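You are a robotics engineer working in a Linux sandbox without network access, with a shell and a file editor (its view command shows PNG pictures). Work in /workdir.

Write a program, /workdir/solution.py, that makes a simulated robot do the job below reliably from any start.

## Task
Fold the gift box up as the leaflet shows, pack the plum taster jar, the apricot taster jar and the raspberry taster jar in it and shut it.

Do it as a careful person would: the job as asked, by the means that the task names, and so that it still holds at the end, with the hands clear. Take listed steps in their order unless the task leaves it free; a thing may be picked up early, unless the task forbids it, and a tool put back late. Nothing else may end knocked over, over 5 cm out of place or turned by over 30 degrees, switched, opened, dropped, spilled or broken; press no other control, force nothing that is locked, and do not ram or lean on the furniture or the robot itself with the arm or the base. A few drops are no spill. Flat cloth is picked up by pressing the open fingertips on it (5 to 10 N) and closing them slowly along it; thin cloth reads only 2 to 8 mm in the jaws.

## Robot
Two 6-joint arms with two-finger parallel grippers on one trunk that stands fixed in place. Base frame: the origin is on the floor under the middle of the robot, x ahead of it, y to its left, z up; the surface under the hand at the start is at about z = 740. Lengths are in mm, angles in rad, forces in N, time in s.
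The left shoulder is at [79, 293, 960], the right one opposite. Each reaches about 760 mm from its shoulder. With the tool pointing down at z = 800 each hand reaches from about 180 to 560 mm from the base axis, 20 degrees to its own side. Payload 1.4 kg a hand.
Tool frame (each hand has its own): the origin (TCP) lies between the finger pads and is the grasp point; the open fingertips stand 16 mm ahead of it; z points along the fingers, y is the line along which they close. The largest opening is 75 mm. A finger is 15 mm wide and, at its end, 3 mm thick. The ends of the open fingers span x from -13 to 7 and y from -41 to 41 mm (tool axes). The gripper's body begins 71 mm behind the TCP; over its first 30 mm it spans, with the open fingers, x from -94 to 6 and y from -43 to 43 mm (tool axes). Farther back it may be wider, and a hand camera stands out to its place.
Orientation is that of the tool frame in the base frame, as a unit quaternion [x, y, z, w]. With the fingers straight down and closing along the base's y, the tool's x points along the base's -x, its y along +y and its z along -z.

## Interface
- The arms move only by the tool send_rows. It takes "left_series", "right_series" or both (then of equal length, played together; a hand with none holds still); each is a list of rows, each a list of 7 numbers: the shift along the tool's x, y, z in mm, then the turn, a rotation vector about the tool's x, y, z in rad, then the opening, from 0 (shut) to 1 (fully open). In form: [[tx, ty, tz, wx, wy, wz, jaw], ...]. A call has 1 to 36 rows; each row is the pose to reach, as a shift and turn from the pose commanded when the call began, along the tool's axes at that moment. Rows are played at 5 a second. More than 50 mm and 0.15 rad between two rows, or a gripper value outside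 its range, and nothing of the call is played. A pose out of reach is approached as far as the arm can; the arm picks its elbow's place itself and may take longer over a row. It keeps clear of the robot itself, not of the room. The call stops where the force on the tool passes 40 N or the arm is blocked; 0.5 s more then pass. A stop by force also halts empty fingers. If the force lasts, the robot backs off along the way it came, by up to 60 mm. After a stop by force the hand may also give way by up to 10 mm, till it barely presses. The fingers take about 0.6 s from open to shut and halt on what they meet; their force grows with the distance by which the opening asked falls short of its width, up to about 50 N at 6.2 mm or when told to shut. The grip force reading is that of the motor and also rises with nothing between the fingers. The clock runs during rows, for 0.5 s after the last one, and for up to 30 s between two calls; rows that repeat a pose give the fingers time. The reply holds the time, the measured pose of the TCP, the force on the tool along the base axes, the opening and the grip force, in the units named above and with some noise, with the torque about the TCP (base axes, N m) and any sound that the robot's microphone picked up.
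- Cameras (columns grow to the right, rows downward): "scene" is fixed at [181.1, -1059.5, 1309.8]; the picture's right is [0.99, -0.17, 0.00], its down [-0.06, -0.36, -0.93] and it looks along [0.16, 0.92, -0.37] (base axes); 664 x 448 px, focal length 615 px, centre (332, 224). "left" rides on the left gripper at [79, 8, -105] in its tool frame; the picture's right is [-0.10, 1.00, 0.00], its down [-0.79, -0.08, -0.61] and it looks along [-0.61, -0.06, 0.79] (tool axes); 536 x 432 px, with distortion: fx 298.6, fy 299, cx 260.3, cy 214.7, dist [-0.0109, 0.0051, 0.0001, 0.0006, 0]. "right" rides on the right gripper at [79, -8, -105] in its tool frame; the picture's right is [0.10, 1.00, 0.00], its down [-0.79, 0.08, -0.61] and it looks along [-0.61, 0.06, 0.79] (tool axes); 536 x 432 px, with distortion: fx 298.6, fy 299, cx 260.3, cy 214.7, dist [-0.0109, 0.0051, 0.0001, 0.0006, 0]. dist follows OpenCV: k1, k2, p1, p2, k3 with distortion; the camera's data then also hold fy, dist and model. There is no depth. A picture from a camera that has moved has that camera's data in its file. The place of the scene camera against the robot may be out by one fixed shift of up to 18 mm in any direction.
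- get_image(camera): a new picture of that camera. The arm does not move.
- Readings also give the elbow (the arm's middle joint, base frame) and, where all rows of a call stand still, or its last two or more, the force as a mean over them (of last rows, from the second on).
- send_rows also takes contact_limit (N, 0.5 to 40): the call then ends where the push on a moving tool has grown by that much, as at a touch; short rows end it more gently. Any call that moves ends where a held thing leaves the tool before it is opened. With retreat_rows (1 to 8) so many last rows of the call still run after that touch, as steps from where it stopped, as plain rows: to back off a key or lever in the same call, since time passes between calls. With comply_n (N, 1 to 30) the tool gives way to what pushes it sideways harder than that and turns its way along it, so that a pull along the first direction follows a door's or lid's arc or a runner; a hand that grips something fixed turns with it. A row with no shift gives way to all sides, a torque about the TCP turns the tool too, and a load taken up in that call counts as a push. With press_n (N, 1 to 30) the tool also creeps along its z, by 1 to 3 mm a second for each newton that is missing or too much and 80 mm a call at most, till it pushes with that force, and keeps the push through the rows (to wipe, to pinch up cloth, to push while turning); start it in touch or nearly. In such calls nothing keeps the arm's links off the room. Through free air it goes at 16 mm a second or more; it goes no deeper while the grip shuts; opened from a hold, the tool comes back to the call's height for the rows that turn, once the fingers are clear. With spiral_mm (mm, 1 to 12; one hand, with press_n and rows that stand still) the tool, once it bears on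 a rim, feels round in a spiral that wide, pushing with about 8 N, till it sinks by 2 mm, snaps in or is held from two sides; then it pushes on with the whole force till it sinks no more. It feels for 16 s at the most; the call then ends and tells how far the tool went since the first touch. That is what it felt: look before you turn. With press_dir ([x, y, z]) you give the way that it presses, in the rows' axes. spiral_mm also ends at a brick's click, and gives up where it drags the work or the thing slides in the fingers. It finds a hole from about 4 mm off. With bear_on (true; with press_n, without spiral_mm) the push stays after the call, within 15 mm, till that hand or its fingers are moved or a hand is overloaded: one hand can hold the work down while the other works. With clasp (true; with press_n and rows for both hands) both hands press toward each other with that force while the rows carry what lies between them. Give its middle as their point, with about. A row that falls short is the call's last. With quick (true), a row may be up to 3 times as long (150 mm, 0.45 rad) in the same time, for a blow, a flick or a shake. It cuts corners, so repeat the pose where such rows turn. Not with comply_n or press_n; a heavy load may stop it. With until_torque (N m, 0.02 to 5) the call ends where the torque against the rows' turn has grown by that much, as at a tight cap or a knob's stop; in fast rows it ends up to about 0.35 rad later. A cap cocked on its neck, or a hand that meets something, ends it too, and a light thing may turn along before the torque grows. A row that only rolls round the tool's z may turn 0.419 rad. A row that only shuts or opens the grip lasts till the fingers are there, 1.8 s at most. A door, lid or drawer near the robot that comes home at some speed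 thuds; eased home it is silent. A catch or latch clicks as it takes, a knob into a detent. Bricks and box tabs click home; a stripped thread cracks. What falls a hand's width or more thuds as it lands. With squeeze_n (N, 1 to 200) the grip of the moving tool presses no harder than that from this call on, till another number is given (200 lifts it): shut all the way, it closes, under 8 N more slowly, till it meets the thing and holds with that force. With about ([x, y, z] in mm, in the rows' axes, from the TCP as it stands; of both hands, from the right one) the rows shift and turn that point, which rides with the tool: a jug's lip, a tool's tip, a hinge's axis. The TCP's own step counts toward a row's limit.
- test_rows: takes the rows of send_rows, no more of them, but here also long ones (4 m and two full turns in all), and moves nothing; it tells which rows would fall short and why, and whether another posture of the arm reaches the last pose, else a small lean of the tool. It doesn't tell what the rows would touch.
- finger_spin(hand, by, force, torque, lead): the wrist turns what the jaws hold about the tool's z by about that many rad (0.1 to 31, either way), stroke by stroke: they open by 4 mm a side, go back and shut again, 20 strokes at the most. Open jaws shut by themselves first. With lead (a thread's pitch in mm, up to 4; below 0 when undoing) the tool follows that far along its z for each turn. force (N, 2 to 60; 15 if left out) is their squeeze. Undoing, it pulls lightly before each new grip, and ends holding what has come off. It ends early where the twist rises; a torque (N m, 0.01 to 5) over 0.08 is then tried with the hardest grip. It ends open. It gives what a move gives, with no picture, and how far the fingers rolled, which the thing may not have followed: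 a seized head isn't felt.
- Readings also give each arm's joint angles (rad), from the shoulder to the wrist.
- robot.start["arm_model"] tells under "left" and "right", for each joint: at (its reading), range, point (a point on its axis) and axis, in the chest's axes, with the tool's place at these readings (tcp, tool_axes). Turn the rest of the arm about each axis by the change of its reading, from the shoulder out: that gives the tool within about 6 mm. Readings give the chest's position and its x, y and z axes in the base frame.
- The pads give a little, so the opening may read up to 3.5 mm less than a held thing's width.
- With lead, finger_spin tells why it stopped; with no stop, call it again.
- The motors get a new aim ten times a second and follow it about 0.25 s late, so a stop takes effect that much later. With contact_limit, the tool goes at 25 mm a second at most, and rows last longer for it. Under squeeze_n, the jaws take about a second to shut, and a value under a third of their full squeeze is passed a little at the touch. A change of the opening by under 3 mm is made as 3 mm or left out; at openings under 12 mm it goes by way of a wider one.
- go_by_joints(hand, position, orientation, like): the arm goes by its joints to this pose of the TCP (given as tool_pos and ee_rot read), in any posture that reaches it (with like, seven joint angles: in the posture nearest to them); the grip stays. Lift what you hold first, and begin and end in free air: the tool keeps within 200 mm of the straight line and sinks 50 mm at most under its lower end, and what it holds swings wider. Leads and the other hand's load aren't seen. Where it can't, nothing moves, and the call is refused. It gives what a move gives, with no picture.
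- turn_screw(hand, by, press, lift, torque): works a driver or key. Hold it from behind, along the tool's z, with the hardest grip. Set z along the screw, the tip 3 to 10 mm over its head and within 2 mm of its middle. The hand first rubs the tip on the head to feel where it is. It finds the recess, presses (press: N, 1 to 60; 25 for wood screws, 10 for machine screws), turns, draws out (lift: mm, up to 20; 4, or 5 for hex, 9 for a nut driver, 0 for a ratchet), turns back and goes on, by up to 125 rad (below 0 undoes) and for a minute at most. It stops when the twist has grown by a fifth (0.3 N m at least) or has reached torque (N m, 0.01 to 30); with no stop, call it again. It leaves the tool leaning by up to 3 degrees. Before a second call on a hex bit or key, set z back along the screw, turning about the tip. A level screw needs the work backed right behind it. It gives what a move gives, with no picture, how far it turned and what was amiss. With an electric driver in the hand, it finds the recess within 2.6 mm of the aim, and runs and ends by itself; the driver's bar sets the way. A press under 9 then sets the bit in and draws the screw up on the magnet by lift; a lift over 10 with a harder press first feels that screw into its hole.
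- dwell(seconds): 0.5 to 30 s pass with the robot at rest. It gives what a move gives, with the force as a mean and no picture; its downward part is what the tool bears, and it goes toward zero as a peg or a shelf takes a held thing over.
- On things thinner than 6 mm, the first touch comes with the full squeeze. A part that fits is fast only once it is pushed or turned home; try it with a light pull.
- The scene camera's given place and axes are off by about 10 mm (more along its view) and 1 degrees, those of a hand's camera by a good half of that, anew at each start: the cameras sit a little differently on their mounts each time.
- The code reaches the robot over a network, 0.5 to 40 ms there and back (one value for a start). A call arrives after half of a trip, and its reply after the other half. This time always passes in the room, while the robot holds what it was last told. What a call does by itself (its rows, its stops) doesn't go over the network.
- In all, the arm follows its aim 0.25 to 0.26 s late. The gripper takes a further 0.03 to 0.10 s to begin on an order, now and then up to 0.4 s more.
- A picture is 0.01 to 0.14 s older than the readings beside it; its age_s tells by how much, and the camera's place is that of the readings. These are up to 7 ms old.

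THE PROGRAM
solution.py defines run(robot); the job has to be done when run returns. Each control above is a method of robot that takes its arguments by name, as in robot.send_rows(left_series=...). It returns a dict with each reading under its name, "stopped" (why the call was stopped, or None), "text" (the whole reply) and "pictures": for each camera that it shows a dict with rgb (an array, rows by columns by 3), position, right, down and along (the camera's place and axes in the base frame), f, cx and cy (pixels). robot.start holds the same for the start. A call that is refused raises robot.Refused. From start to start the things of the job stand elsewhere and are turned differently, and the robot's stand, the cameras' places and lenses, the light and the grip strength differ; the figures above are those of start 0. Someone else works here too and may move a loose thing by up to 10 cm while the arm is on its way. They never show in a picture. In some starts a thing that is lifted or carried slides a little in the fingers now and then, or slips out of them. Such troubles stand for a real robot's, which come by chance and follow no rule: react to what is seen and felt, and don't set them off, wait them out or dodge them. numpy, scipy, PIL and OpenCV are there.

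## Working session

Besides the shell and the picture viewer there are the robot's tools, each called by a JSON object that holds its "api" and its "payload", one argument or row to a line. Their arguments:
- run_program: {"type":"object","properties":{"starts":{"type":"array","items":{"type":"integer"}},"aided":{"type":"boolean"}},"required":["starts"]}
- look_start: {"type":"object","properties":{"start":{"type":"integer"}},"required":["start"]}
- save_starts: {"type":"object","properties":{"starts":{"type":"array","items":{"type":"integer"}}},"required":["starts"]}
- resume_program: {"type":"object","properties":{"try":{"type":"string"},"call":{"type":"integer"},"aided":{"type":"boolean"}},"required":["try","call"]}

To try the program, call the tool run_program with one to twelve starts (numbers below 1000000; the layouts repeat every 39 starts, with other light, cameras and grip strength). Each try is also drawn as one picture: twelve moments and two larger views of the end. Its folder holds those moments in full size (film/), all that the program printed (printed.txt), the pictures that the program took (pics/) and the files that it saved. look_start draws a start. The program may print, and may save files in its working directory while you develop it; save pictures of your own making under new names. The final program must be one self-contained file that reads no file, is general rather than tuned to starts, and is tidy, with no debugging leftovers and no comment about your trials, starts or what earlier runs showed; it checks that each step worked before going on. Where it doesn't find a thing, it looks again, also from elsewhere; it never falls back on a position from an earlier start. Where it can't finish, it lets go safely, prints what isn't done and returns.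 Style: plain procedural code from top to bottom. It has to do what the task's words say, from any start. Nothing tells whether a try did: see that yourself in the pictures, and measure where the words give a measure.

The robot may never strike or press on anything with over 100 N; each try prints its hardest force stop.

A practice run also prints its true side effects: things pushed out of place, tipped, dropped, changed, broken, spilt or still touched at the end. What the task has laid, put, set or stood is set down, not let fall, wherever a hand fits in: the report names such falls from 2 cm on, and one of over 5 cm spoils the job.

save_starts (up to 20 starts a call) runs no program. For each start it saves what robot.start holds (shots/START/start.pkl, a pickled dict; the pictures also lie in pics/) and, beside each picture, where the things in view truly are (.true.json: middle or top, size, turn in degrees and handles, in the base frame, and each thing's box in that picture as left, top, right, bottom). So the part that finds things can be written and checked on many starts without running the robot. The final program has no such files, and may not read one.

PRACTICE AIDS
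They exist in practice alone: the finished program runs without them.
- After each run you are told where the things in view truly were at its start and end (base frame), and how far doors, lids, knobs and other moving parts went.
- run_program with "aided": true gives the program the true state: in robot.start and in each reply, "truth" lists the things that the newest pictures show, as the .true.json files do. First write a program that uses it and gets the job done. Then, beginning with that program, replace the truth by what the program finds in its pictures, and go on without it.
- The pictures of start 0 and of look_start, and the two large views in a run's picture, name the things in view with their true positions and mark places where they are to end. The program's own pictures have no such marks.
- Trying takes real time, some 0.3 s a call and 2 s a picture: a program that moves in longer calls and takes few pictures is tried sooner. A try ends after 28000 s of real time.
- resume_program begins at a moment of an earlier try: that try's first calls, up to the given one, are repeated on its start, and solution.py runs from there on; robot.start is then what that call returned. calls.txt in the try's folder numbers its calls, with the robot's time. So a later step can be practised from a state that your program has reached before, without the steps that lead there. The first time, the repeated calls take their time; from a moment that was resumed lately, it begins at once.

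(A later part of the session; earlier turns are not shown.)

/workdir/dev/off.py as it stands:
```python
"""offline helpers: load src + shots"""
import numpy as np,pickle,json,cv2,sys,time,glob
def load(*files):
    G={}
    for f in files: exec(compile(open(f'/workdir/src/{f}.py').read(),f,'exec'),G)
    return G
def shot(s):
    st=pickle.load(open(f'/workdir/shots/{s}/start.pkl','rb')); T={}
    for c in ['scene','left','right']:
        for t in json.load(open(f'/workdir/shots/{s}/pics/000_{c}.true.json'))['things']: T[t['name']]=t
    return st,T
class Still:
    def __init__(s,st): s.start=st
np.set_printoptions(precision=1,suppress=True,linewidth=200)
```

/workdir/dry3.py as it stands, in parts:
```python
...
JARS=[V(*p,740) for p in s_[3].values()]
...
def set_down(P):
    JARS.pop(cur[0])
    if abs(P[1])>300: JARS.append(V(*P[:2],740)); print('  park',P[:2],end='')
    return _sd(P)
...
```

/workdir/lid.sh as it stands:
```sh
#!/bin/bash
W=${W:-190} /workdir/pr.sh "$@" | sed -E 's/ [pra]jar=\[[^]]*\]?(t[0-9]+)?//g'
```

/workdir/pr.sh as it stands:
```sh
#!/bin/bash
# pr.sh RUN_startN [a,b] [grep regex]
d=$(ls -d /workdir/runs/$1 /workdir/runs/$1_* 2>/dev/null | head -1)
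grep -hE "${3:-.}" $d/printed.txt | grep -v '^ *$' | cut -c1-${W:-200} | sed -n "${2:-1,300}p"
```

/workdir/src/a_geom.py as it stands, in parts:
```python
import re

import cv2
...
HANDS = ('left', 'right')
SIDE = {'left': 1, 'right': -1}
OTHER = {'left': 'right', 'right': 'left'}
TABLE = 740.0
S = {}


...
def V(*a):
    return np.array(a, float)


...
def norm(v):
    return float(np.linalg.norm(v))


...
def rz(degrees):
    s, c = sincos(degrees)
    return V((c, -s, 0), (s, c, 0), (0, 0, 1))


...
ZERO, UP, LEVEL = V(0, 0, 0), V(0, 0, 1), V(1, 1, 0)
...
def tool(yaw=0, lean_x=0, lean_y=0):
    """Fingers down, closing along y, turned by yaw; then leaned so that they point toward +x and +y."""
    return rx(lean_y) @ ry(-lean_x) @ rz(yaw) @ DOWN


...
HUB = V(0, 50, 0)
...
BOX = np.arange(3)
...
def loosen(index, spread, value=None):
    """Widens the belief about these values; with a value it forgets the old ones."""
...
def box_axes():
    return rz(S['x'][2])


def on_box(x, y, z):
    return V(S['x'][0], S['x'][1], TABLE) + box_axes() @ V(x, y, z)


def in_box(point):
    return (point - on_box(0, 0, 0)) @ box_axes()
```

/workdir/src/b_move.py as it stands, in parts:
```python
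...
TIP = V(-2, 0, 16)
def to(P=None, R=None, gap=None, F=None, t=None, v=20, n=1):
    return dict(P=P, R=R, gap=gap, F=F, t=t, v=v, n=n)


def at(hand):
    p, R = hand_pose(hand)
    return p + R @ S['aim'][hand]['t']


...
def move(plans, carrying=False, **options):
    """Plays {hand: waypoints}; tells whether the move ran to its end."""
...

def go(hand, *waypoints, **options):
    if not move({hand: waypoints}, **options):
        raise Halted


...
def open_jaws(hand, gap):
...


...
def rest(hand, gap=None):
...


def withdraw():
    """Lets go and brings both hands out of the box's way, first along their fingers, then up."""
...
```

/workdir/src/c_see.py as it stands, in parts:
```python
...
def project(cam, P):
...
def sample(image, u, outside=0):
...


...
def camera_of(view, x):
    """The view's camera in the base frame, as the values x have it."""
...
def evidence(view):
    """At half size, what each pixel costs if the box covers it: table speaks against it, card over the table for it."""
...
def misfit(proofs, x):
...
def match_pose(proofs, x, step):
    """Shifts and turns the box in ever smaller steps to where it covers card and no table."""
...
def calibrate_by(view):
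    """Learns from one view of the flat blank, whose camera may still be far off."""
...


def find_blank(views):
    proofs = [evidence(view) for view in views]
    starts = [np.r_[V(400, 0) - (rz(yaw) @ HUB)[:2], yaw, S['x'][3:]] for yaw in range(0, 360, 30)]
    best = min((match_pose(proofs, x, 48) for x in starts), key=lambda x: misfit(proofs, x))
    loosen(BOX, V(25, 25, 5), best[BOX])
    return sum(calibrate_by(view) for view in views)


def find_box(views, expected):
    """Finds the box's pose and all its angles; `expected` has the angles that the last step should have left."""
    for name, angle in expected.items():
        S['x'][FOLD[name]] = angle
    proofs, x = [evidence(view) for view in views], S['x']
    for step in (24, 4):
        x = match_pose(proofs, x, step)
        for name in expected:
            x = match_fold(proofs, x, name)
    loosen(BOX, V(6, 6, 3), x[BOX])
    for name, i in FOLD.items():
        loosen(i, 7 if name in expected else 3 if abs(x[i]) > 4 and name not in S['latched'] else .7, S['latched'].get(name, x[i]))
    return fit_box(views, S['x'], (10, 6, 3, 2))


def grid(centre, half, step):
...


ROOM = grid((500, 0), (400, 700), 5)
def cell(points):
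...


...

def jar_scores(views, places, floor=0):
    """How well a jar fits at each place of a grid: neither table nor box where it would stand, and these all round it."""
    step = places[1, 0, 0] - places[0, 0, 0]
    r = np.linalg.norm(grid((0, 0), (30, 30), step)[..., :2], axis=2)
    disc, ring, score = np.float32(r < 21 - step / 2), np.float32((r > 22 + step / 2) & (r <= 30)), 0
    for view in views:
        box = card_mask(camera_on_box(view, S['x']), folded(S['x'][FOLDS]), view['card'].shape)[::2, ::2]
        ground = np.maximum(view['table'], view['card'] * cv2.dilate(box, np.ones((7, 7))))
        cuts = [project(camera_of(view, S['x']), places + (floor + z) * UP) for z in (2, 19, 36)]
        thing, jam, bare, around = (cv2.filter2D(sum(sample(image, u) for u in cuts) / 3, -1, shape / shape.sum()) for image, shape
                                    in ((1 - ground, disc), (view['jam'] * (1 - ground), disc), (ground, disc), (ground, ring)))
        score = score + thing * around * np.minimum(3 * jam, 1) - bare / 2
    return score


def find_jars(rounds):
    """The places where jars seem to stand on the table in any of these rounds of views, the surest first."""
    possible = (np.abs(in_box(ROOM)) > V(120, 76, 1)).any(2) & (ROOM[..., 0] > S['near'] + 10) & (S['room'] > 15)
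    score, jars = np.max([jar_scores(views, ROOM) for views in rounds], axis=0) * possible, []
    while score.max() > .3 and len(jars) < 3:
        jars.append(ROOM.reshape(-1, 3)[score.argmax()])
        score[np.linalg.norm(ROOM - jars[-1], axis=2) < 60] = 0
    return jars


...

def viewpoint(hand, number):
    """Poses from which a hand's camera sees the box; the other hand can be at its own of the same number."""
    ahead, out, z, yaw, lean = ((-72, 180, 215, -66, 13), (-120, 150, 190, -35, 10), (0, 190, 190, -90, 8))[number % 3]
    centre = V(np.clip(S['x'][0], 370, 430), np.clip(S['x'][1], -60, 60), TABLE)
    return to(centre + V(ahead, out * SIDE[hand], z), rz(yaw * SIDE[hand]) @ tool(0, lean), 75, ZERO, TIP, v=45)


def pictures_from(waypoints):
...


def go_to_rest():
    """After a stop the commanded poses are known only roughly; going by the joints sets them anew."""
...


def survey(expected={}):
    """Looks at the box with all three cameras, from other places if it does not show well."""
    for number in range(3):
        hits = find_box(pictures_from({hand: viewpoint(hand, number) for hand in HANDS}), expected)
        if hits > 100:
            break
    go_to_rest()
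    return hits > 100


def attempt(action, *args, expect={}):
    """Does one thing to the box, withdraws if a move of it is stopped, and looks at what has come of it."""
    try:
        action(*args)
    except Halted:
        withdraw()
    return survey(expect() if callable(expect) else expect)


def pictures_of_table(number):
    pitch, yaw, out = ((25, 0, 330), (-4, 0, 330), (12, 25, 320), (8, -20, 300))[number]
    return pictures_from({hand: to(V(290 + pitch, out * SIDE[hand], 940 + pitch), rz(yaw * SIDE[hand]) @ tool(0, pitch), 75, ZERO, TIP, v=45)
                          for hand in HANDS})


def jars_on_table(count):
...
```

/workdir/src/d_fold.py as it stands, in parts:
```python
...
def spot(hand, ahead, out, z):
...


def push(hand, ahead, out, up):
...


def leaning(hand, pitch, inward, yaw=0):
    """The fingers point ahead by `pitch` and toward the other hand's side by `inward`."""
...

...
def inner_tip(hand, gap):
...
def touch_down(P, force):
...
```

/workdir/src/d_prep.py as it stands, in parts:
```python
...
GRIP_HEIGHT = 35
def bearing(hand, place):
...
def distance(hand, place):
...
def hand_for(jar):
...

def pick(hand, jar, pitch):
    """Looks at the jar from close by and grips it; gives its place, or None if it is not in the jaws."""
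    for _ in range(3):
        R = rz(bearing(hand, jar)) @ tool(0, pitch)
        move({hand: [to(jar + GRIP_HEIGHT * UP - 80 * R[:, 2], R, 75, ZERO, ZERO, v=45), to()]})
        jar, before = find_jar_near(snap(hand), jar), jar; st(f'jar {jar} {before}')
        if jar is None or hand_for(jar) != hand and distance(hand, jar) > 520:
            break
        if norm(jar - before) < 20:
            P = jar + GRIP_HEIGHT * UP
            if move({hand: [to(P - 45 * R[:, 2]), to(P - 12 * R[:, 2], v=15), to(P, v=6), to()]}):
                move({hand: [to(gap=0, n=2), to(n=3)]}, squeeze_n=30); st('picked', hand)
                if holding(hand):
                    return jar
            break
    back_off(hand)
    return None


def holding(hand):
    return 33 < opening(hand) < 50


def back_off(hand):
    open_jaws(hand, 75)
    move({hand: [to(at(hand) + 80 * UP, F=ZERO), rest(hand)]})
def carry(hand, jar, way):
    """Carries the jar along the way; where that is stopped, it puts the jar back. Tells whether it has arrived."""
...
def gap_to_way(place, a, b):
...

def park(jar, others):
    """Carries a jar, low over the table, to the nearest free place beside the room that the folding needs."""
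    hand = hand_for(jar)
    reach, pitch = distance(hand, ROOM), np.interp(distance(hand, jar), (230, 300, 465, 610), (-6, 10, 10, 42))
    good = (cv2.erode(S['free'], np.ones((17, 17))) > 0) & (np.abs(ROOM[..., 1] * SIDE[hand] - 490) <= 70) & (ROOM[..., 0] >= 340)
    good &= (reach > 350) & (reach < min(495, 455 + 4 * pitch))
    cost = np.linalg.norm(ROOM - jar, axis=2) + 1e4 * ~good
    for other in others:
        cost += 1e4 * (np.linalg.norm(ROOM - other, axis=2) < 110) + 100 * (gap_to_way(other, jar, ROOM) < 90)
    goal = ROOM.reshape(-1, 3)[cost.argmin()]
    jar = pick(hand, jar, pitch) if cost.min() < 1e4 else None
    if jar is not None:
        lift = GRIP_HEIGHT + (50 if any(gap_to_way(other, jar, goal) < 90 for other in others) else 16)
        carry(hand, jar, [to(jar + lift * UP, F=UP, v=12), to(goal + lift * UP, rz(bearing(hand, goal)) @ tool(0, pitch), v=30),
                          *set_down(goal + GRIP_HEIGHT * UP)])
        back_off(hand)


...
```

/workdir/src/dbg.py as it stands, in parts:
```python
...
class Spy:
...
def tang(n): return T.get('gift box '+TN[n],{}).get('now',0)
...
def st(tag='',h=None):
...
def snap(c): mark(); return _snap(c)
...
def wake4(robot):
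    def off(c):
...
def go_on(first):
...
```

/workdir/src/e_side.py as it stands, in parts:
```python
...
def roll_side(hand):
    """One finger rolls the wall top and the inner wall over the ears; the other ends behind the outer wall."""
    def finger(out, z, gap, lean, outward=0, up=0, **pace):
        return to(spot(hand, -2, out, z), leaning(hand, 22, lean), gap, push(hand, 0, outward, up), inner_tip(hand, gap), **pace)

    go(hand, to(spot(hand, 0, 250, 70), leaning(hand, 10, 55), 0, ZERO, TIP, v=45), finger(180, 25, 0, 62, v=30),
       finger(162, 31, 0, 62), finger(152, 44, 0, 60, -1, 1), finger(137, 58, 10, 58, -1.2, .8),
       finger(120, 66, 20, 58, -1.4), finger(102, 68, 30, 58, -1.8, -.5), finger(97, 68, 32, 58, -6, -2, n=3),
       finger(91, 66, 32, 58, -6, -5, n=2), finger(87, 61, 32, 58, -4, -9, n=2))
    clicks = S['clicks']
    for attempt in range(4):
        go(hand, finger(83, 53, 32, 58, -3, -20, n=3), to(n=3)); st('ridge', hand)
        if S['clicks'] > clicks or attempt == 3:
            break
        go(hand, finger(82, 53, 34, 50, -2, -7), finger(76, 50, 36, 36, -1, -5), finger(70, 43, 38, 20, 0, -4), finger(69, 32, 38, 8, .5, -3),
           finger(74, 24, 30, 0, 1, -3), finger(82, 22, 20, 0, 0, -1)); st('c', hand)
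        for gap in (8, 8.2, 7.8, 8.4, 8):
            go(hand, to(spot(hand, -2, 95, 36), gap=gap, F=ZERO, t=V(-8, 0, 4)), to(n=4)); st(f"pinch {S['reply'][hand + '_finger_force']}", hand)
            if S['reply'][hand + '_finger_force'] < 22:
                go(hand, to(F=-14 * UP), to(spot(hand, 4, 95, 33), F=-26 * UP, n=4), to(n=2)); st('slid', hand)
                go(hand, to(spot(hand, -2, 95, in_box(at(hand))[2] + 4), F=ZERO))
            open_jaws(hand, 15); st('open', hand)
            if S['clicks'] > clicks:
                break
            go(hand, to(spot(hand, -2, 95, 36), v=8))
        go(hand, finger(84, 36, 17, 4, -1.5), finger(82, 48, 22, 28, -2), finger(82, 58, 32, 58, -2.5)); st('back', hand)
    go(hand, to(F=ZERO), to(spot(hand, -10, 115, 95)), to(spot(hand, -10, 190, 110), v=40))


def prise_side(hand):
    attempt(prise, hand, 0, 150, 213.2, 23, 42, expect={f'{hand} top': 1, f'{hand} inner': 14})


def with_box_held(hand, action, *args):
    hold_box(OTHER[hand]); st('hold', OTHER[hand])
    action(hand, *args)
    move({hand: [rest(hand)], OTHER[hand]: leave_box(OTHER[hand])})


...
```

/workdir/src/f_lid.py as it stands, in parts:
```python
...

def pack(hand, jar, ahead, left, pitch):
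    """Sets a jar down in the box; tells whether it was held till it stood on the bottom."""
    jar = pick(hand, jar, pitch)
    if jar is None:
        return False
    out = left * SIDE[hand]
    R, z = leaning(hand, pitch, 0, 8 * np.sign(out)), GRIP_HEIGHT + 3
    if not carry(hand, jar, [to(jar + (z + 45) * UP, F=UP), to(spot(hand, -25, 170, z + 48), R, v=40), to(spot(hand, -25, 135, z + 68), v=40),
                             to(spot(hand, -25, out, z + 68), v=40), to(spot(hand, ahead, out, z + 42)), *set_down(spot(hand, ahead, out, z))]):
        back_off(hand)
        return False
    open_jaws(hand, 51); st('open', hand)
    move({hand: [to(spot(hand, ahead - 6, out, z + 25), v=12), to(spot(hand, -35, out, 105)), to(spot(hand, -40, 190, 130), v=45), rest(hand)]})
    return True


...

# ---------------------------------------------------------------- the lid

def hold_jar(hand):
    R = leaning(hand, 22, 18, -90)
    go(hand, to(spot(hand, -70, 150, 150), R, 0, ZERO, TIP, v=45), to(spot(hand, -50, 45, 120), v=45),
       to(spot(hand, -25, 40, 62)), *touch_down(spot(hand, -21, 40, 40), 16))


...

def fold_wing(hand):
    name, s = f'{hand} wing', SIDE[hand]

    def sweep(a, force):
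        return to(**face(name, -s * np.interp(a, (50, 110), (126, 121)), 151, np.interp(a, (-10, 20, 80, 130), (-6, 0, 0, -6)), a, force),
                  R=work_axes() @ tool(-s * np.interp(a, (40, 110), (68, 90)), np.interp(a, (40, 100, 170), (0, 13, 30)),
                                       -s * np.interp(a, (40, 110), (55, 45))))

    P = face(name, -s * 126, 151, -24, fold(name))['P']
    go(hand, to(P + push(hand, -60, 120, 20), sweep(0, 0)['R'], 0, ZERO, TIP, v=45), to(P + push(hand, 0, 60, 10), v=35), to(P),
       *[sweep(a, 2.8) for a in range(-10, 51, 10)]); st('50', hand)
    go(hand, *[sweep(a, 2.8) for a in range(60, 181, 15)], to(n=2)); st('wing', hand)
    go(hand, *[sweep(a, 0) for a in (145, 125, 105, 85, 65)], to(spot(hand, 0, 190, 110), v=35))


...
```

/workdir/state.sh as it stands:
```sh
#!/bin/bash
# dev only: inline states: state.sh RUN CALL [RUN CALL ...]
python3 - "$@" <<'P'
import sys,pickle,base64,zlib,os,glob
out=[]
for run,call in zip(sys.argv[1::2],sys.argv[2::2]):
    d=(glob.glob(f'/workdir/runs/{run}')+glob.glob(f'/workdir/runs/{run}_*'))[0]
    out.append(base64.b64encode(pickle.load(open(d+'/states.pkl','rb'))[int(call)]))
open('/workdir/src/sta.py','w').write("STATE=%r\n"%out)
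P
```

```bash
cd /workdir; for r in 076_start8 076_start14 073_start7; do echo == $r; ./lid.sh $r | grep -A28 "r roll_side" | grep -B100 -m1 "l prise\|l raise_side\|l roll_side" | cut -c1-170; ./lid.sh $r | grep -A100 "=== pack" | grep -oE "#[0-9]+ [a-z]+|[rl][ti]=[0-9]+" | grep -B1 "=" | tr '\n' ' '; done
```

```text
== 076_start8
#220 > r roll_side
#221 hold l tip[-51 -13 2] err[-6 -5 2] op0 box=[432 -44 -88]
#223 ridge r tip[91 -9 48] err[8 -7 -5] op35 front=85 back=83 rfe=126 rbe=111 ro=92 rt=72 ri=29
#225 c r tip[88 -5 21] err[6 -3 -1] op20 box=[433 -46 -88] rfe=89 rbe=89 ro=89 ri=94
#226 pinch 8.8 r tip[102 -3 35] err[7 -1 -1] op9 rt=69 ri=111
#227 slid r tip[104 -14 11] err[9 -18 -22] op9 back=85 rt=80 ri=101 SOUND click, click
#229 open r tip[100 -4 18] err[5 -2 2] op15 front=88 back=87 rt=78
#230 back r tip[91 -7 52] err[9 -5 -6] op33
#231 ridge r tip[93 -8 43] err[10 -6 -10] op33
#237 seen 881 de[-1.4 0.9 -0.2] lfe-11 lt+5 li-9 rfe-12 rbe-3 ri-9 GROSS | rt=80
#240 > l raise_side
#384 opened lt=93 == 076_start14
#214 > r roll_side
#215 hold l tip[-47 -12 2] err[-2 -4 2] op0
#217 ridge r tip[86 -10 42] err[3 -8 -11] op34 rfe=90 rbe=90 ro=90 rt=94 ri=33
#218 c r tip[81 -7 23] err[-1 -5 1] op22 rt=97 ri=63
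#219 pinch 8.9 r tip[96 -6 38] err[1 -4 2] op9 box=[417 -18 -91] rt=68 ri=112
#220 slid r tip[99 -16 11] err[4 -20 -22] op9 back=87 rt=87 ri=94 SOUND click, click
#222 open r tip[98 -10 16] err[3 -8 2] op15
#223 back r tip[85 -3 53] err[3 -1 -5] op33 rt=85
#224 ridge r tip[87 -9 41] err[4 -7 -12] op33 rt=88 ri=92
#230 seen 855 de[-3.7 2 0.4] lfe-5 lt+4 li-9 rfe-11 rbe-3 ri-3 | tuck=13
#231 > l raise_side
== 073_start7
#572 pinch lt=1 #573 folded lt=0 
```

```bash
cd /workdir; python3 - <<'E'
def sub(f,a,b):
    s=open(f).read(); assert s.count(a)==1,(f,a,s.count(a)); open(f,'w').write(s.replace(a,b))
def cut(f,a,b,new):
    s=open(f).read(); i=s.index(a); j=s.index(b,i); open(f,'w').write(s[:i]+new+s[j:])
f='src/c_see.py'
cut(f,'def find_jars(rounds)','def viewpoint','''def peaks(score, places, least, apart):
    """Up to three places that score more than `least` and lie so far apart, the best first."""
    found = []
    while score.max() > least and len(found) < 3:
        found.append(places.reshape(-1, 3)[score.argmax()])
        score = score * (np.linalg.norm(places - found[-1], axis=2) > apart)
    return found


def find_jars(rounds):
    """The places where jars seem to stand on the table in any of these rounds of views."""
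    possible = (np.abs(in_box(ROOM)) > V(120, 76, 1)).any(2) & (ROOM[..., 0] > S['near'] + 10) & (S['room'] > 15)
    return peaks(np.max([jar_scores(views, ROOM) for views in rounds], axis=0) * possible, ROOM, .3, 60)


def cap_scores(view, places):
    """How well the checked cap of an upright jar fits over each place of a millimetre grid."""
    blue = sample(view['rgb'][..., 2].astype(np.float32), project(camera_of(view, S['x']), places + JAR_HEIGHT * UP))
    xx, xy, yy = (cv2.Sobel(cv2.GaussianBlur(np.log(blue + 15), (0, 0), 1.1), -1, i, 2 - i) for i in (2, 1, 0))
    white_spots = np.clip(-(xx + yy) / 2 - np.hypot((xx - yy) / 2, xy), 0, .4) / .4
    r = np.linalg.norm(grid((0, 0), (25, 25), 1)[..., :2], axis=2)
    disc, ring = np.float32(r < 20), np.float32((r > 20) & (r < 25))
    return cv2.filter2D(white_spots, -1, disc / disc.sum() - .3 * ring / ring.sum())


def find_jar_near(view, place):
    places = grid(place, (150, 150), 1)
    jars = peaks(cap_scores(view, places) * (S['room'][cell(places)] > 15), places, .06, 40)
    return min(jars, key=lambda jar: norm(jar - place), default=None)


def jars_in_box(views):
    """The places, in the box's frame, of the jars that the hands' cameras see standing in it."""
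    places = grid((0, 0), (95, 60), 1) * LEVEL
    score = np.mean([cap_scores(view, on_box(0, 0, 3) + places @ box_axes().T) for view in views if view['camera'] in HANDS], axis=0)
    return peaks(score * (np.abs(places) < V(72, 36, 1)).all(2), places, .045, 38)


''')
sub(f,'def jar_scores(views, places, floor=0):','def jar_scores(views, places):')
sub(f,'places + (floor + z) * UP','places + z * UP')
cut(f,'def survey(','def pictures_of_table','''def survey(expected={}):
    """Looks at the box with all three cameras, from other places and farther round if it does not show well."""
    for number in range(4):
        views = pictures_from({hand: viewpoint(hand, number) for hand in HANDS})
        if number > 0:
            search_round(views, expected)
        if find_box(views, expected) > 300:
            go_to_rest()
            return views
    raise Lost


def attempt(action, *args, expect={}):
    """Does one thing to the box, withdraws if a move of it is stopped, and looks at what has come of it."""
    try:
        action(*args)
    except Halted:
        withdraw()
    return survey(expect() if callable(expect) else expect)


''')
cut(f,'def find_blank(','def find_box','''def find_blank(views):
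    proofs = [evidence(view) for view in views]
    starts = [np.r_[V(400, 0) - (rz(yaw) @ HUB)[:2], yaw, S['x'][3:]] for yaw in range(0, 360, 30)]
    best = min((match_pose(proofs, x, 48) for x in starts), key=lambda x: misfit(proofs, x))
    loosen(BOX, V(25, 25, 5), best[BOX])
    return sum(calibrate_by(view) for view in views)


def search_round(views):
    """Looks for a box that has been shifted or turned far from where it was."""
    proofs = [evidence(view) for view in views]
    starts = [S['x'] + np.r_[x, y, yaw, np.zeros(64)] for x in (-70, 70) for y in (-70, 70) for yaw in (-40, 0, 40)]
    S['x'] = min((match_pose(proofs, x, 24) for x in [S['x'], *starts]), key=lambda x: misfit(proofs, x))


''')
sub(f,'search_round(views, expected)','search_round(views)')
sub('src/b_move.py','def go(hand, *way','class Lost(Exception):\n    """The box does not show in the pictures."""\n\n\ndef go(hand, *way')
sub('src/a_geom.py','TABLE = 740.0\n','TABLE = 740.0\nJAR_HEIGHT = 37\n')
E
grep -h "seen" runs/07[36]_*/printed.txt | awk '{print $3}' | sort -n | awk '{a[NR]=$1} END{print a[1],a[2],a[3],a[4],a[5],a[10],a[20],a[int(NR/2)],NR}'; grep -E "seen [0-9]{1,2} |seen [1-4][0-9]{2} " runs/07[36]_*/printed.txt | cut -c1-150
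```

```text
395 413 431 437 440 444 479 806 539
runs/073_start1/printed.txt:#10 seen 467 de[-3.2 -0.3 0.2] |
runs/073_start19/printed.txt:#82 seen 484 de[-1.2 1.5 0.2] |
runs/073_start19/printed.txt:#105 seen 485 de[-1.2 1.3 0.3] |
runs/073_start19/printed.txt:#115 seen 482 de[-2 1.2 0.2] |
runs/073_start19/printed.txt:#125 seen 483 de[-2.1 1.9 0.1] | box=[410 62 -178] front=16
runs/073_start19/printed.txt:#135 seen 461 de[-2.2 1.6 0.4] | tuck=12
runs/073_start19/printed.txt:#145 seen 395 de[-1.5 1.2 0.3] | back=43 lid=1 tuck=15
runs/073_start19/printed.txt:#156 seen 440 de[-2.4 0.9 0.8] tuck-6 rbe+4 | box=[410 62 -179] back=86 lbe=-14 rbe=-14
runs/073_start19/printed.txt:#166 seen 442 de[-1.7 0.3 0.3] tuck-4 rfe-10 rbe+4 GROSS | box=[407 58 180]
runs/073_start19/printed.txt:#177 seen 469 de[-2.2 1.2 0.3] tuck+7 rfe-10 rbe+18 GROSS | box=[408 60 180] back=91 lbe=-28 rbe=-28
runs/073_start19/printed.txt:#187 seen 437 de[-2.7 0.1 0.2] rfe-10 rbe+18 GROSS | box=[402 49 179] lbe=-24
runs/073_start19/printed.txt:#198 seen 456 de[-2.2 0.7 0.2] tuck+6 rfe-10 rbe+29 GROSS | box=[402 51 179] back=96 lbe=-39 rbe=-39
runs/073_start19/printed.txt:#211 seen 463 de[-2.4 0.1 0.8] rbe+29 | box=[398 25 -176] front=85 lfe=-12 rfe=-12
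runs/073_start2/printed.txt:#126 seen 444 de[0.8 -5.1 -0 ] | box=[385 -43 -4] back=42 lid=1 tuck=16
runs/073_start22/printed.txt:#148 seen 480 de[3.2 -1.5 0.2] | box=[373 -50 2] back=86 lbe=-14 rbe=-14
runs/073_start7/printed.txt:#162 seen 475 de[1 -2.8 0.5] | box=[383 -45 -4] back=44 lid=1 tuck=15
runs/076_start12/printed.txt:#134 seen 441 de[-1.4 -0.7 0.1] | box=[404 62 176] back=43 lid=1 tuck=15
runs/076_start13/printed.txt:#112 seen 473 de[-1.6 -5.2 -0.3] | front=18
runs/076_start13/printed.txt:#122 seen 477 de[-1.8 -5 -0.2] | tuck=14
runs/076_start13/printed.txt:#132 seen 449 de[-2 -4.8 -0.2] | back=43 lid=1 tuck=16
runs/076_start13/printed.txt:#143 seen 431 de[-1.4 -4.2 -0.4] tuck+4 | box=[394 63 179] back=86 lbe=-14 rbe=-14
runs/076_start14/printed.txt:#120 seen 485 de[-3.6 0.5 -0.2] tuck+5 | box=[396 -56 2] back=86 lbe=-14 rbe=-14
runs/076_start4/printed.txt:#125 seen 443 de[-0.3 3.2 -0.8] | box=[389 -52 -3] back=43 lid=1 tuck=16
runs/076_start6/printed.txt:#122 seen 487 de[1.3 1.3 0.5] | box=[385 48 -178] front=15
runs/076_start6/printed.txt:#132 seen 483 de[1.3 0.8 -0.4] | box=[385 46 -177] tuck=12
runs/076_start6/printed.txt:#142 seen 479 de[1.5 2.4 0.4] | back=43 lid=1 tuck=14
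runs/076_start6/printed.txt:#153 seen 440 de[0.5 2.3 0 ] tuck+4 | box=[384 54 -178] back=85 lbe=-12 rbe=-12
runs/076_start6/printed.txt:#165 seen 479 de[0.6 1.4 -0.2] | box=[378 24 -176] front=84 lfe=-7 rfe=-7
runs/076_start9/printed.txt:#126 seen 413 de[0.9 -2.3 -0.3] | back=43 lid=1 tuck=16
runs/076_start9/printed.txt:#137 seen 493 de[-0.1 -1.7 -0.1] lbe+4 | box=[383 -41 -3] back=86 lbe=-14 rbe=-14
```

```bash
cd /workdir; cat > dev/moved.py <<'E'
exec(open('/workdir/dev/off.py').read())
import zlib
G=load('a_geom','b_move','c_see'); S=G['S']; V=G['V']; rng=np.random.default_rng(1)
for d in sorted(glob.glob('/workdir/runs/076_*'))[:8]:
    L=pickle.load(open(d+'/log.pkl','rb')); ST=pickle.load(open(d+'/states.pkl','rb'))
    E=[e for e in L if e['kind']=='box']
    for e in [E[i] for i in rng.choice(len(E),4)]:
        k=min(ST,key=lambda k:abs(k-e['n'])+100*(k<11)); S.update(pickle.loads(zlib.decompress(ST[k]))[0])
        views=[dict(G['colours'](v['rgb']),**v) for v in e['views']]; a=rng.uniform(0,6.3); dx=np.r_[100*np.cos(a),100*np.sin(a),rng.uniform(-25,25)]; s=''
        for rnd in (0,1):
            S.update(pickle.loads(pickle.dumps(e['S']))); S['x'][:3]+=dx; t=time.time()
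            if rnd: G['search_round'](views)
            t=time.time()-t; h=G['find_box'](views,e['expected']); er=S['x']-e['after']; s+=f" {h} {er[:3]} f{np.abs(er[3:19]).max():.0f} t{t:.0f}"
            if np.abs(er[:3]).max()<5: break
        print(d[-7:],e['n'],s)
E
python3 dev/moved.py
```

```text
start10 177  821 [-0.   0.1 -0. ] f0 t0
start10 188  705 [-0.1 -0.1 -0. ] f0 t0
start10 267  779 [ 0. -0.  0.] f0 t0
start10 342  726 [0. 0. 0.] f1 t0
start11 341  825 [ 0.1  0.  -0. ] f0 t0
start11 287  827 [ 0.  -0.1  0. ] f0 t0
start11 323  823 [-0.1 -0.  -0. ] f0 t0
start11 205  820 [-0. -0. -0.] f0 t0
start12 10  837 [ 0.1 -0.2 -0. ] f0 t0
start12 279  866 [-0. -0. -0.] f0 t0
start12 62  669 [ 0.4  0.1 -0. ] f0 t0
start12 134  440 [-0.1  0.1  0. ] f0 t0
start13 164  929 [ 0.1 -0.1  0. ] f0 t0
start13 184  921 [-0.  0.  0.] f2 t0
start13 122  477 [ 0.1 -0.2 -0. ] f0 t0
start13 69  531 [0.  0.1 0. ] f0 t0
start14 160  876 [-0.1 -0.2 -0. ] f2 t0
start14 213  855 [ 0.  -0.1 -0. ] f0 t0
start14 275  860 [-0.1  0.   0. ] f0 t0
start14 311  864 [-0. -0.  0.] f0 t0
start15 62  663 [-0.1  0.1  0. ] f0 t0
start15 281  846 [-0.  0. -0.] f0 t0
start15 309  838 [-0.  0.  0.] f0 t0
start15 323  841 [ 0. -0. -0.] f0 t0
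start16 237  877 [-0.  -0.1  0. ] f1 t0
start16 139  584 [0.  0.2 0. ] f0 t0
start16 363  920 [-0.1 -0.  -0. ] f0 t0
start16 10  806 [0.4 0.8 0. ] f0 t0
start17 383  971 [-0. -0. -0.] f0 t0
start17 106  656 [-0. -0.  0.] f0 t0
start17 63  676 [-0.1  0.2  0. ] f0 t0
start17 199  739 [-0.1 -0.1 -0. ] f0 t0
```

```bash
cd /workdir; cat > dev/ed.py <<'E'
def sub(f,a,b):
    f=f'/workdir/src/{f}.py'; s=open(f).read(); assert s.count(a)==1,(f,a,s.count(a)); open(f,'w').write(s.replace(a,b))
def cut(f,a,b,new):
    f=f'/workdir/src/{f}.py'; s=open(f).read(); i=s.index(a); j=s.index(b,i); open(f,'w').write(s[:i]+new+s[j:])
E
python3 - <<'E'
exec(open('dev/ed.py').read())
cut('c_see','def search_round','def find_box','')
cut('c_see','def survey(','def attempt','''def survey(expected={}):
    """Looks at the box with all three cameras, from other places if it does not show well; gives the views."""
    belief = S['x'], S['cov']
    for number in range(3):
        S['x'], S['cov'] = map(np.copy, belief)
        views = pictures_from({hand: viewpoint(hand, number) for hand in HANDS})
        if find_box(views, expected) > 200:
            go_to_rest()
            return views
    raise Lost


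''')
cut('d_prep','def pick(','def holding','''def pick(hand, jar, pitch):
    """Looks at the jar from close by and grips it; gives the place under the jaws, or None if it is not in them."""
    for _ in range(3):
        heading = rz(bearing(hand, jar))
        R = heading @ tool(0, pitch)
        move({hand: [to(jar + GRIP_HEIGHT * UP - 80 * R[:, 2], R, 75, ZERO, ZERO, v=45), to()]})
        jar, before = find_jar_near(snap(hand), jar), jar; st(f'jar {jar} {before}')
        if jar is None or hand_for(jar) != hand and distance(hand, jar) > 520:
            break
        if norm(jar - before) < 20:
            place = jar - 3 * heading[:, 0]
            if grasp(hand, place + GRIP_HEIGHT * UP, R):
                return place
            break
    back_off(hand)
    return None


def grasp(hand, P, R):
    if move({hand: [to(P - 45 * R[:, 2], R), to(P - 12 * R[:, 2], v=15), to(P, v=6), to()]}):
        move({hand: [to(gap=0, n=2), to(n=3)]}, squeeze_n=30); st('picked', hand)
    return holding(hand)


''')
sub('d_prep','''def park(jar, others):''','''def carrying_height(jar, goal, others):
    return GRIP_HEIGHT + (47 if any(gap_to_way(other, jar, goal) < 80 for other in others) else 16)


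def park(jar, others):''')
sub('d_prep',"lift = GRIP_HEIGHT + (50 if any(gap_to_way(other, jar, goal) < 90 for other in others) else 16)","lift = carrying_height(jar, goal, others)")
cut('f_lid','def pack(','# ---------------------------------------------------------------- the lid','''# The jars' places in the box (x, y), which leave the tuck room behind the front wall, and the fingers' pitch there.
SEATS = {(0, 17): 42, (-38, -22): 30, (38, -22): 30}
SEAT_HEIGHT = GRIP_HEIGHT + 3


def seat_axes(hand, seat):
    return leaning(hand, SEATS[seat], 0, -8 * np.sign(seat[0]) * SIDE[hand])


def way_in(hand, seat):
    return [to(spot(hand, -25, 135, SEAT_HEIGHT + 68), seat_axes(hand, seat), v=40), to(on_box(seat[0], -25, SEAT_HEIGHT + 68), v=40)]


def leave_seat(hand, seat):
    open_jaws(hand, 51); st('open', hand)
    move({hand: [to(on_box(seat[0], seat[1] - 6, SEAT_HEIGHT + 25), v=12), to(on_box(seat[0], -35, 105)),
                 to(spot(hand, -40, 190, 130), v=45), rest(hand)]})


def pack(hand, jar, others, seat):
    """Takes a jar from the table and sets it down in the box."""
    jar, beside = pick(hand, jar, SEATS[seat]), spot(hand, -25, 185, 0)
    if jar is None:
        return
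    lift = carrying_height(jar, beside, others)
    if carry(hand, jar, [to(jar + lift * UP, F=UP), to(beside + lift * UP, seat_axes(hand, seat), v=40), to(beside + (SEAT_HEIGHT + 55) * UP),
                         *way_in(hand, seat), to(on_box(*seat, SEAT_HEIGHT + 42)), *set_down(on_box(*seat, SEAT_HEIGHT))]):
        leave_seat(hand, seat)
    else:
        back_off(hand)


def reseat(jar, seat):
    """Takes a jar that stands in the box and moves it to its seat."""
    hand, P = 'left' if seat[0] < 0 else 'right', on_box(jar[0], jar[1], SEAT_HEIGHT + 2)
    go(hand, to(spot(hand, -40, 190, 130), seat_axes(hand, seat), 54, ZERO, ZERO, v=45), *way_in(hand, seat))
    if grasp(hand, P, seat_axes(hand, seat)):
        move({hand: [to(P + 4 * UP, F=UP), to(on_box(*seat, SEAT_HEIGHT + 6), v=5), *set_down(on_box(*seat, SEAT_HEIGHT))[1:]]}, carrying=True)
        move({hand: [to(F=ZERO)]})
    leave_seat(hand, seat)


def seated(jars):
    """Which of the jars in the box is at which seat."""
    seats = min(itertools.permutations(SEATS, len(jars)), key=lambda seats: sum(norm(jar[:2] - seat) ** 2 for jar, seat in zip(jars, seats)))
    return dict(zip(seats, jars))


def pack_jars():
    S['packed'], reseats = {}, 0
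    for _ in range(10):
        astray = [seat for seat, jar in S['packed'].items() if jar[1] < -26 or norm(jar[:2] - seat) > 18]
        free = [seat for seat in SEATS if seat not in S['packed']]
        if astray and reseats < 3:
            reseats += 1
            views = attempt(reseat, S['packed'][astray[0]], astray[0])
        elif free:
            jars = jars_on_table(len(free))
            go_to_rest()
            if not jars:
                break
            hands = [hand_for(jar) for jar in jars]
            hand = max(HANDS, key=hands.count)
            jars.sort(key=lambda jar: distance(hand, jar) + 1000 * (hand_for(jar) != hand))
            views = attempt(pack, hand, jars[0], jars[1:], min(free, key=lambda seat: (seat[1] < 0, seat[0] * SIDE[hand])))
        else:
            break
        S['packed'] = seated(jars_in_box(views)); st(f"packed {[(k, v[:2]) for k, v in S['packed'].items()]}".replace('array',''))
    return len(S['packed']) == 3


''')
cut('f_lid','def hold_jar(','def fold_wing(','''def over_jar(hand, back, z):
    x, y, _ = S['packed'][-38 * SIDE[hand], -22]
    return on_box(x, y - back, z)


def hold_jar(hand):
    go(hand, to(spot(hand, -70, 150, 150), leaning(hand, 22, 18, -90), 0, ZERO, TIP, v=45), to(spot(hand, -50, 45, 120), v=45),
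       to(over_jar(hand, 3, 62)), *touch_down(over_jar(hand, 0, 40), 16))


def leave_jar(hand):
    return [to(F=ZERO), to(over_jar(hand, 3, 62)), to(spot(hand, -50, 45, 120), v=35), to(spot(hand, -70, 150, 150), v=45), rest(hand)]


''')
sub('a_geom','import re\n','import itertools\nimport re\n')
E
cat dry3.py
```

```text
"""dry run of the whole job with perfect perception. args: START [-c] [-B x y]"""
import sys,re
src=open('/workdir/dry2.py').read()
src=src.replace("if len(sys.argv)>4:","if 0:")
head,tail=src.split("G['S']['dry']=1")
exec(head)
S=G['S']; V=G['V']; S['dry']=1
import pickle
s_=[x for x in pickle.load(open('/tmp/shots.pkl','rb')) if x[0]==s][0]
JARS=[V(*p,740) for p in s_[3].values()]
def find_everything():
    S.update({k:s_[1][k] for k in('near','far','room','free')}); S['free']=S['free']|(G['ROOM'][...,0]>S['near']); b=T['gift box']; S['x'][:3]=*b['centre'][:2],b['yaw']
    for h in G['HANDS']: G['swing'](h,G['rest'](h)['P'],G['DOWN'])
    for n in range(4): G["pictures_of_table"](n); G['pictures_from']({h:G['viewpoint'](h,n) for h in G['HANDS']})
    return True
def find_box(v,e):
    for n,a in e.items(): S['x'][G['FOLD'][n]]=a
    if '-B' in sys.argv and abs(S['x'][2]+90)<1 and G['fold']('back')>70:
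        i=sys.argv.index('-B'); S['x'][:2]=float(sys.argv[i+1]),float(sys.argv[i+2]); G['off_by']=lambda g:0
    return 999
G['STEPS'][0]=(find_everything,'')
_sd=G['set_down']; cur=[None]
def set_down(P):
    JARS.pop(cur[0])
    if abs(P[1])>300: JARS.append(V(*P[:2],740)); print('  park',P[:2],end='')
    return _sd(P)
def near(v,p): cur[0]=int(np.argmin([np.linalg.norm(p-j) for j in JARS])); return p
def roll(h,_r=G['roll_side']): _r(h); return True
G.update(find_box=find_box,snap=lambda c:None,fit_box=lambda *a:999,calibrate_by=lambda v:999,find_jars=lambda v:list(JARS),find_jar_near=near,set_down=set_down,roll_side=roll)
G['holding']=lambda h:True
if '-A' in sys.argv:
    i=sys.argv.index('-A')
    def pa(): S['x'][:3]=float(sys.argv[i+1]),float(sys.argv[i+2]),float(sys.argv[i+3]); return True
    G['STEPS'][1:3]=[(pa,'')]; G['pa']=pa; del G['STEPS'][4:]
if '-s' in sys.argv: del G['STEPS'][3:]
os.chdir('/tmp'); r=Rb(); G['run'](r); print('time',round(r.t),'calls',G['N'][0])
```

```bash
cd /workdir; python3 - <<'E'
s=open('dry3.py').read()
s=s.replace("""    JARS.pop(cur[0])
""","""    JARS.pop(cur[0])
    if abs(P[1])<300: INB.append(G['in_box'](P)*V(1,1,0))
""").replace("_sd=G['set_down'];","INB=[]; G['jars_in_box']=lambda v:list(INB); _sd=G['set_down'];")
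open('dry3.py','w').write(s)
E
ls /tmp/shots.pkl || cp dev/shots.pkl /tmp/; ./mk2 dbg; python3 dry3.py 15 -c 2>&1 | sed -n '/=== pack/,$p' | cut -c1-200 | head -60
```

```text
/tmp/shots.pkl
=== pack_jars
=== fold_wings
  touch [('job', 1588), ('fold_wings', 1564)] r rw:fing-,tip+
  touch [('job', 1588), ('fold_wings', 1564)] r lid:tip-
  touch [('job', 1588), ('fold_wings', 1564)] l lw:fing+,tip+,tip-
  touch [('job', 1588), ('fold_wings', 1564)] l lid:tip+
=== shut_box
  touch [('job', 1588), ('shut_box', 1570)] l tuck:fing+,tip+
  touch [('job', 1588), ('shut_box', 1570)] l tuck:tip+
  touch [('job', 1588), ('shut_box', 1570)] l tuck:tip+
The box is folded, packed and shut.
time 689 calls 241
```

```bash
cd /workdir; cat > src/x16.py <<'E'
def job(robot):
    wake4(robot); hand='right'
    def finger(out, z, gap, lean, outward=0, up=0, **pace):
        return to(spot(hand, -2, out, z), leaning(hand, 22, lean), gap, push(hand, 0, outward, up), inner_tip(hand, gap), **pace)
    go(hand, to(spot(hand, -2, 95, 36), v=8))
    go(hand, finger(84, 36, 17, 4, -1.5), finger(82, 48, 22, 28, -2), finger(82, 58, 32, 58, -2.5)); st('back', hand)
    for a in [(83, 53, 32, 58, -3, -20), (80, 51, 40, 58, -3, -20), (86, 53, 40, 58, -1, -24), (83, 48, 32, 42, 0, -22), (80, 53, 50, 70, -3, -20)]:
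        go(hand, finger(a[0],a[1]+9,a[2],a[3],-2)); st('over',hand)
        go(hand, finger(*a, n=3), to(n=3)); st(f'ridge {a}', hand); snap('left'); snap('scene'); st(f"{tang('right top')} {tang('right inner')} {S['reply']['right_wrist_force']}")
        go(hand, finger(a[0],a[1]+9,a[2],a[3],-2)); st(f"off {tang('right top')}")
E
./state.sh 076_start8 229; ./mk2 dbg sta x16; grep -n "" runs/076_start8/calls.txt | sed -n 228,231p | cut -c1-150
```

```text
228:228 477.6 s send_rows
229:229 478.9 s send_rows
230:230 481.6 s send_rows
231:231 483.9 s send_rows
```

{"api": "resume_program", "payload": {
  "try": "076_start8",
  "call": 229,
  "aided": true
}}

```text
start 8: the program ran to its end; ended at 512 s after 28 calls; force stops 0; side effects: gift box is still touched; gift box right side is still touched; picture: runs/077_start8/film.png
truly, at the start (base frame, mm): gift box middle [519.0, -67.0, 741.0], turned 15.0 degrees; plum taster jar middle [348.0, 143.0, 758.0], turned 87.0 degrees; gift box inside top [518.0, -63.0, 743.0], turned 15.0 degrees; apricot taster jar middle [376.0, 395.0, 758.0], turned -153.0 degrees; raspberry taster jar middle [509.0, -373.0, 758.0], turned -38.0 degrees; gift box left lid wing middle [374.0, 63.0, 741.0], turned to 0.0 degrees (shut 90.0, open 0.0); gift box left back ear middle [384.0, -20.0, 741.0], turned to 0.0 degrees (shut 90.0, open 0.0); gift box left inner wall middle [338.0, -115.0, 741.0], turned to 0.0 degrees (shut 90.0, open 0.0); gift box tuck flap middle [457.0, 163.0, 741.0], turned to -0.0 degrees (shut 90.0, open 0.0); gift box left wall top middle [367.0, -107.0, 741.0], turned to 0.0 degrees (shut 90.0, open 0.0); gift box lid middle [477.0, 89.0, 741.0], turned to -0.0 degrees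 (shut 90.0, open 0.0); gift box left outer wall middle [397.0, -99.0, 741.0], turned to -0.0 degrees (shut 90.0, open 0.0); gift box back wall middle [498.0, 12.0, 741.0], turned to -0.0 degrees (shut 90.0, open 0.0); gift box left front ear middle [425.0, -175.0, 741.0], turned to -0.0 degrees (shut 90.0, open 0.0); gift box right lid wing middle [580.0, 118.0, 741.0], turned to 0.0 degrees (shut 90.0, open 0.0); gift box right back ear middle [613.0, 42.0, 741.0], turned to 0.0 degrees (shut 90.0, open 0.0)
truly, at the end (base frame, mm): gift box middle [434.0, -46.0, 741.0], turned -88.0 degrees; plum taster jar middle [490.0, 415.0, 758.0], turned 132.0 degrees; apricot taster jar middle [376.0, 395.0, 758.0], turned -153.0 degrees; gift box right outer wall middle [439.0, -144.0, 769.0], turned to 89.5 degrees (shut 90.0, open 0.0); gift box right inner wall middle [438.0, -138.0, 769.0], turned to 85.1 degrees (shut 90.0, open 0.0); gift box right wall top middle [438.0, -141.0, 796.0], turned to 94.9 degrees (shut 90.0, open 0.0); gift box right front ear middle [407.0, -142.0, 768.0], turned to 89.5 degrees (shut 90.0, open 0.0); gift box right back ear middle [470.0, -140.0, 768.0], turned to 89.5 degrees (shut 90.0, open 0.0); gift box left front ear middle [399.0, 48.0, 768.0], turned to 88.1 degrees (shut 90.0, open 0.0); gift box left back ear middle [462.0, 52.0, 768.0], turned to 84.7 degrees (shut 90.0, open 0.0); gift box front wall middle [380.0, -48.0, 769.0], turned to 88.1 degrees (shut 90.0, open 0.0); gift box left outer wall middle [429.0, 80.0, 742.0], turned to 0.4 degrees (shut 90.0, open 0.0); gift box back wall middle [489.0, -44.0, 769.0], turned to 88.2 degrees (shut 90.0, open 0.0); gift box right lid wing middle [497.0, -150.0, 850.0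], turned to -0.0 degrees (shut 90.0, open 0.0); gift box left wall top middle [428.0, 111.0, 742.0], turned to 0.1 degrees (shut 90.0, open 0.0); gift box left lid wing middle [488.0, 63.0, 850.0], turned to -0.3 degrees (shut 90.0, open 0.0)
truly, parts that move: gift box left lid wing turns from 90 (shut) to 0 (open) degrees: 0 at the start, -0.3 to 0.2 on the way, -0.3 at the end; gift box left back ear turns from 90 (shut) to 0 (open) degrees: 0 at the start, -30.6 to 165.1 on the way, 84.7 at the end; gift box left inner wall turns from 90 (shut) to 0 (open) degrees: 0 at the start, 0 to 46.3 on the way, 18.2 at the end; gift box tuck flap turns from 90 (shut) to 0 (open) degrees: -0 at the start, -0 to 36.8 on the way, 11.5 at the end; gift box left wall top turns from 90 (shut) to 0 (open) degrees: 0 at the start, 0 to 0.6 on the way, 0.1 at the end; gift box lid turns from 90 (shut) to 0 (open) degrees: -0 at the start, -0.8 to 10.3 on the way, -0.7 at the end; gift box left outer wall turns from 90 (shut) to 0 (open) degrees: -0 at the start, -0.1 to 0.4 on the way, 0.4 at the end; gift box back wall turns from 90 (shut) to 0 (open) degrees: -0 at the start, -0.1 to 150.3 on the way, 88.2 at the end
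```

```bash
cd /workdir; ./lid.sh 077_start8 | cut -c1-160
```

```text
#231 back r tip[91 -7 52] err[9 -5 -6] op33 box=[433 -46 -88] front=88 back=88 tuck=12 lfe=88 lbe=85 li=18 rfe=90 rbe=90 ro=90 rt=77 ri=102
#232 over r tip[91 -6 53] err[8 -4 -9] op33
#233 ridge (83, 53, 32, 58, -3, -20) r tip[93 -8 44] err[10 -6 -9] op33 rt=80 ri=99
#235 80.4 98.7 [-3.9, -7.8, 27.7]
#236 off 80.4
#237 over r tip[87 -3 55] err[7 -1 -5] op40
#238 ridge (80, 51, 40, 58, -3, -20) r tip[88 -3 39] err[8 -1 -12] op42 rt=95 ri=86
#240 95.0 85.5 [-2.2, -8.2, 25.1]
#241 off 95.0
#242 over r tip[87 -1 52] err[1 1 -10] op40
#243 ridge (86, 53, 40, 58, -1, -24) r tip[90 -7 37] err[4 -5 -16] op42
#245 95.0 85.5 [-1.1, -2.5, 25.6]
#246 off 95.0
#247 over r tip[84 -3 52] err[1 -1 -5] op32 rt=93
#248 ridge (83, 48, 32, 42, 0, -22) r tip[89 -17 24] err[6 -15 -24] op33 rt=95
#250 94.9 85.5 [0.5, 2.1, 21.4]
#252 off 94.0 box=[434 -46 -88]
#253 over r tip[91 12 57] err[11 14 -5] op50 rt=93
#254 ridge (80, 53, 50, 70, -3, -20) r tip[92 11 45] err[12 13 -8] op53 rt=95
#256 95.0 85.1 [-3.0, -8.4, 23.4]
#257 off 94.9
#257 end real=499
```

```bash
cd /workdir; python3 - <<'E'
exec(open('dev/ed.py').read())
cut('e_side',"    clicks = S['clicks']\n    for attempt in range(4):","def prise_side",'''    clicks = S['clicks']
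    for turn_number in range(4):
        go(hand, finger(83, 53, 32, 58, -3, -20, n=3), to(n=3)); st('ridge', hand)
        if S['clicks'] > clicks:
            go(hand, finger(80, 60, 42, 58, -2), finger(80, 51, 42, 58, -3, -20, n=3), to(n=3)); st('set', hand)
        if S['clicks'] > clicks or turn_number == 3:
            break
        go(hand, finger(82, 53, 34, 50, -2, -7), finger(76, 50, 36, 36, -1, -5), finger(70, 43, 38, 20, 0, -4), finger(69, 32, 38, 8, .5, -3),
           finger(74, 24, 30, 0, 1, -3), finger(82, 22, 20, 0, 0, -1)); st('c', hand)
        slide_tabs_home(hand)
        go(hand, finger(84, 36, 17, 4, -1.5), finger(82, 48, 22, 28, -2), finger(82, 58, 32, 58, -2.5)); st('back', hand)
    go(hand, to(F=ZERO), to(spot(hand, -10, 115, 95)), to(spot(hand, -10, 190, 110), v=40))


def slide_tabs_home(hand):
    """Pinches the double wall lightly and slides down it, which takes the inner wall along till its tabs click."""
    clicks = S['clicks']
    for gap in (8, 8.2, 7.8, 8.4, 8):
        go(hand, to(spot(hand, -2, 95, 36), gap=gap, F=ZERO, t=V(-8, 0, 4)), to(n=4)); st(f"pinch {S['reply'][hand + '_finger_force']}", hand)
        if S['reply'][hand + '_finger_force'] < 22:
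            go(hand, to(F=-14 * UP), to(spot(hand, 4, 95, 33), F=-26 * UP, n=4), to(n=2)); st('slid', hand)
            go(hand, to(spot(hand, -2, 95, in_box(at(hand))[2] + 4), F=ZERO))
        open_jaws(hand, 15); st('open', hand)
        if S['clicks'] > clicks:
            break
        go(hand, to(spot(hand, -2, 95, 36), v=8))


''')
E
cat > src/x16.py <<'E'
def job(robot):
    wake4(robot)
    S['packed']=seated(jars_in_box(survey())); print(S['packed'])
    for seat in list(SEATS)[1:]+list(SEATS)[:1]:
        S['packed']=seated(jars_in_box(attempt(reseat,S['packed'][seat],seat))); print(S['packed'])
    go_on(8)
E
./state.sh 076_start17 337; ./mk2 dbg sta x16
```

```text
(no output)
```

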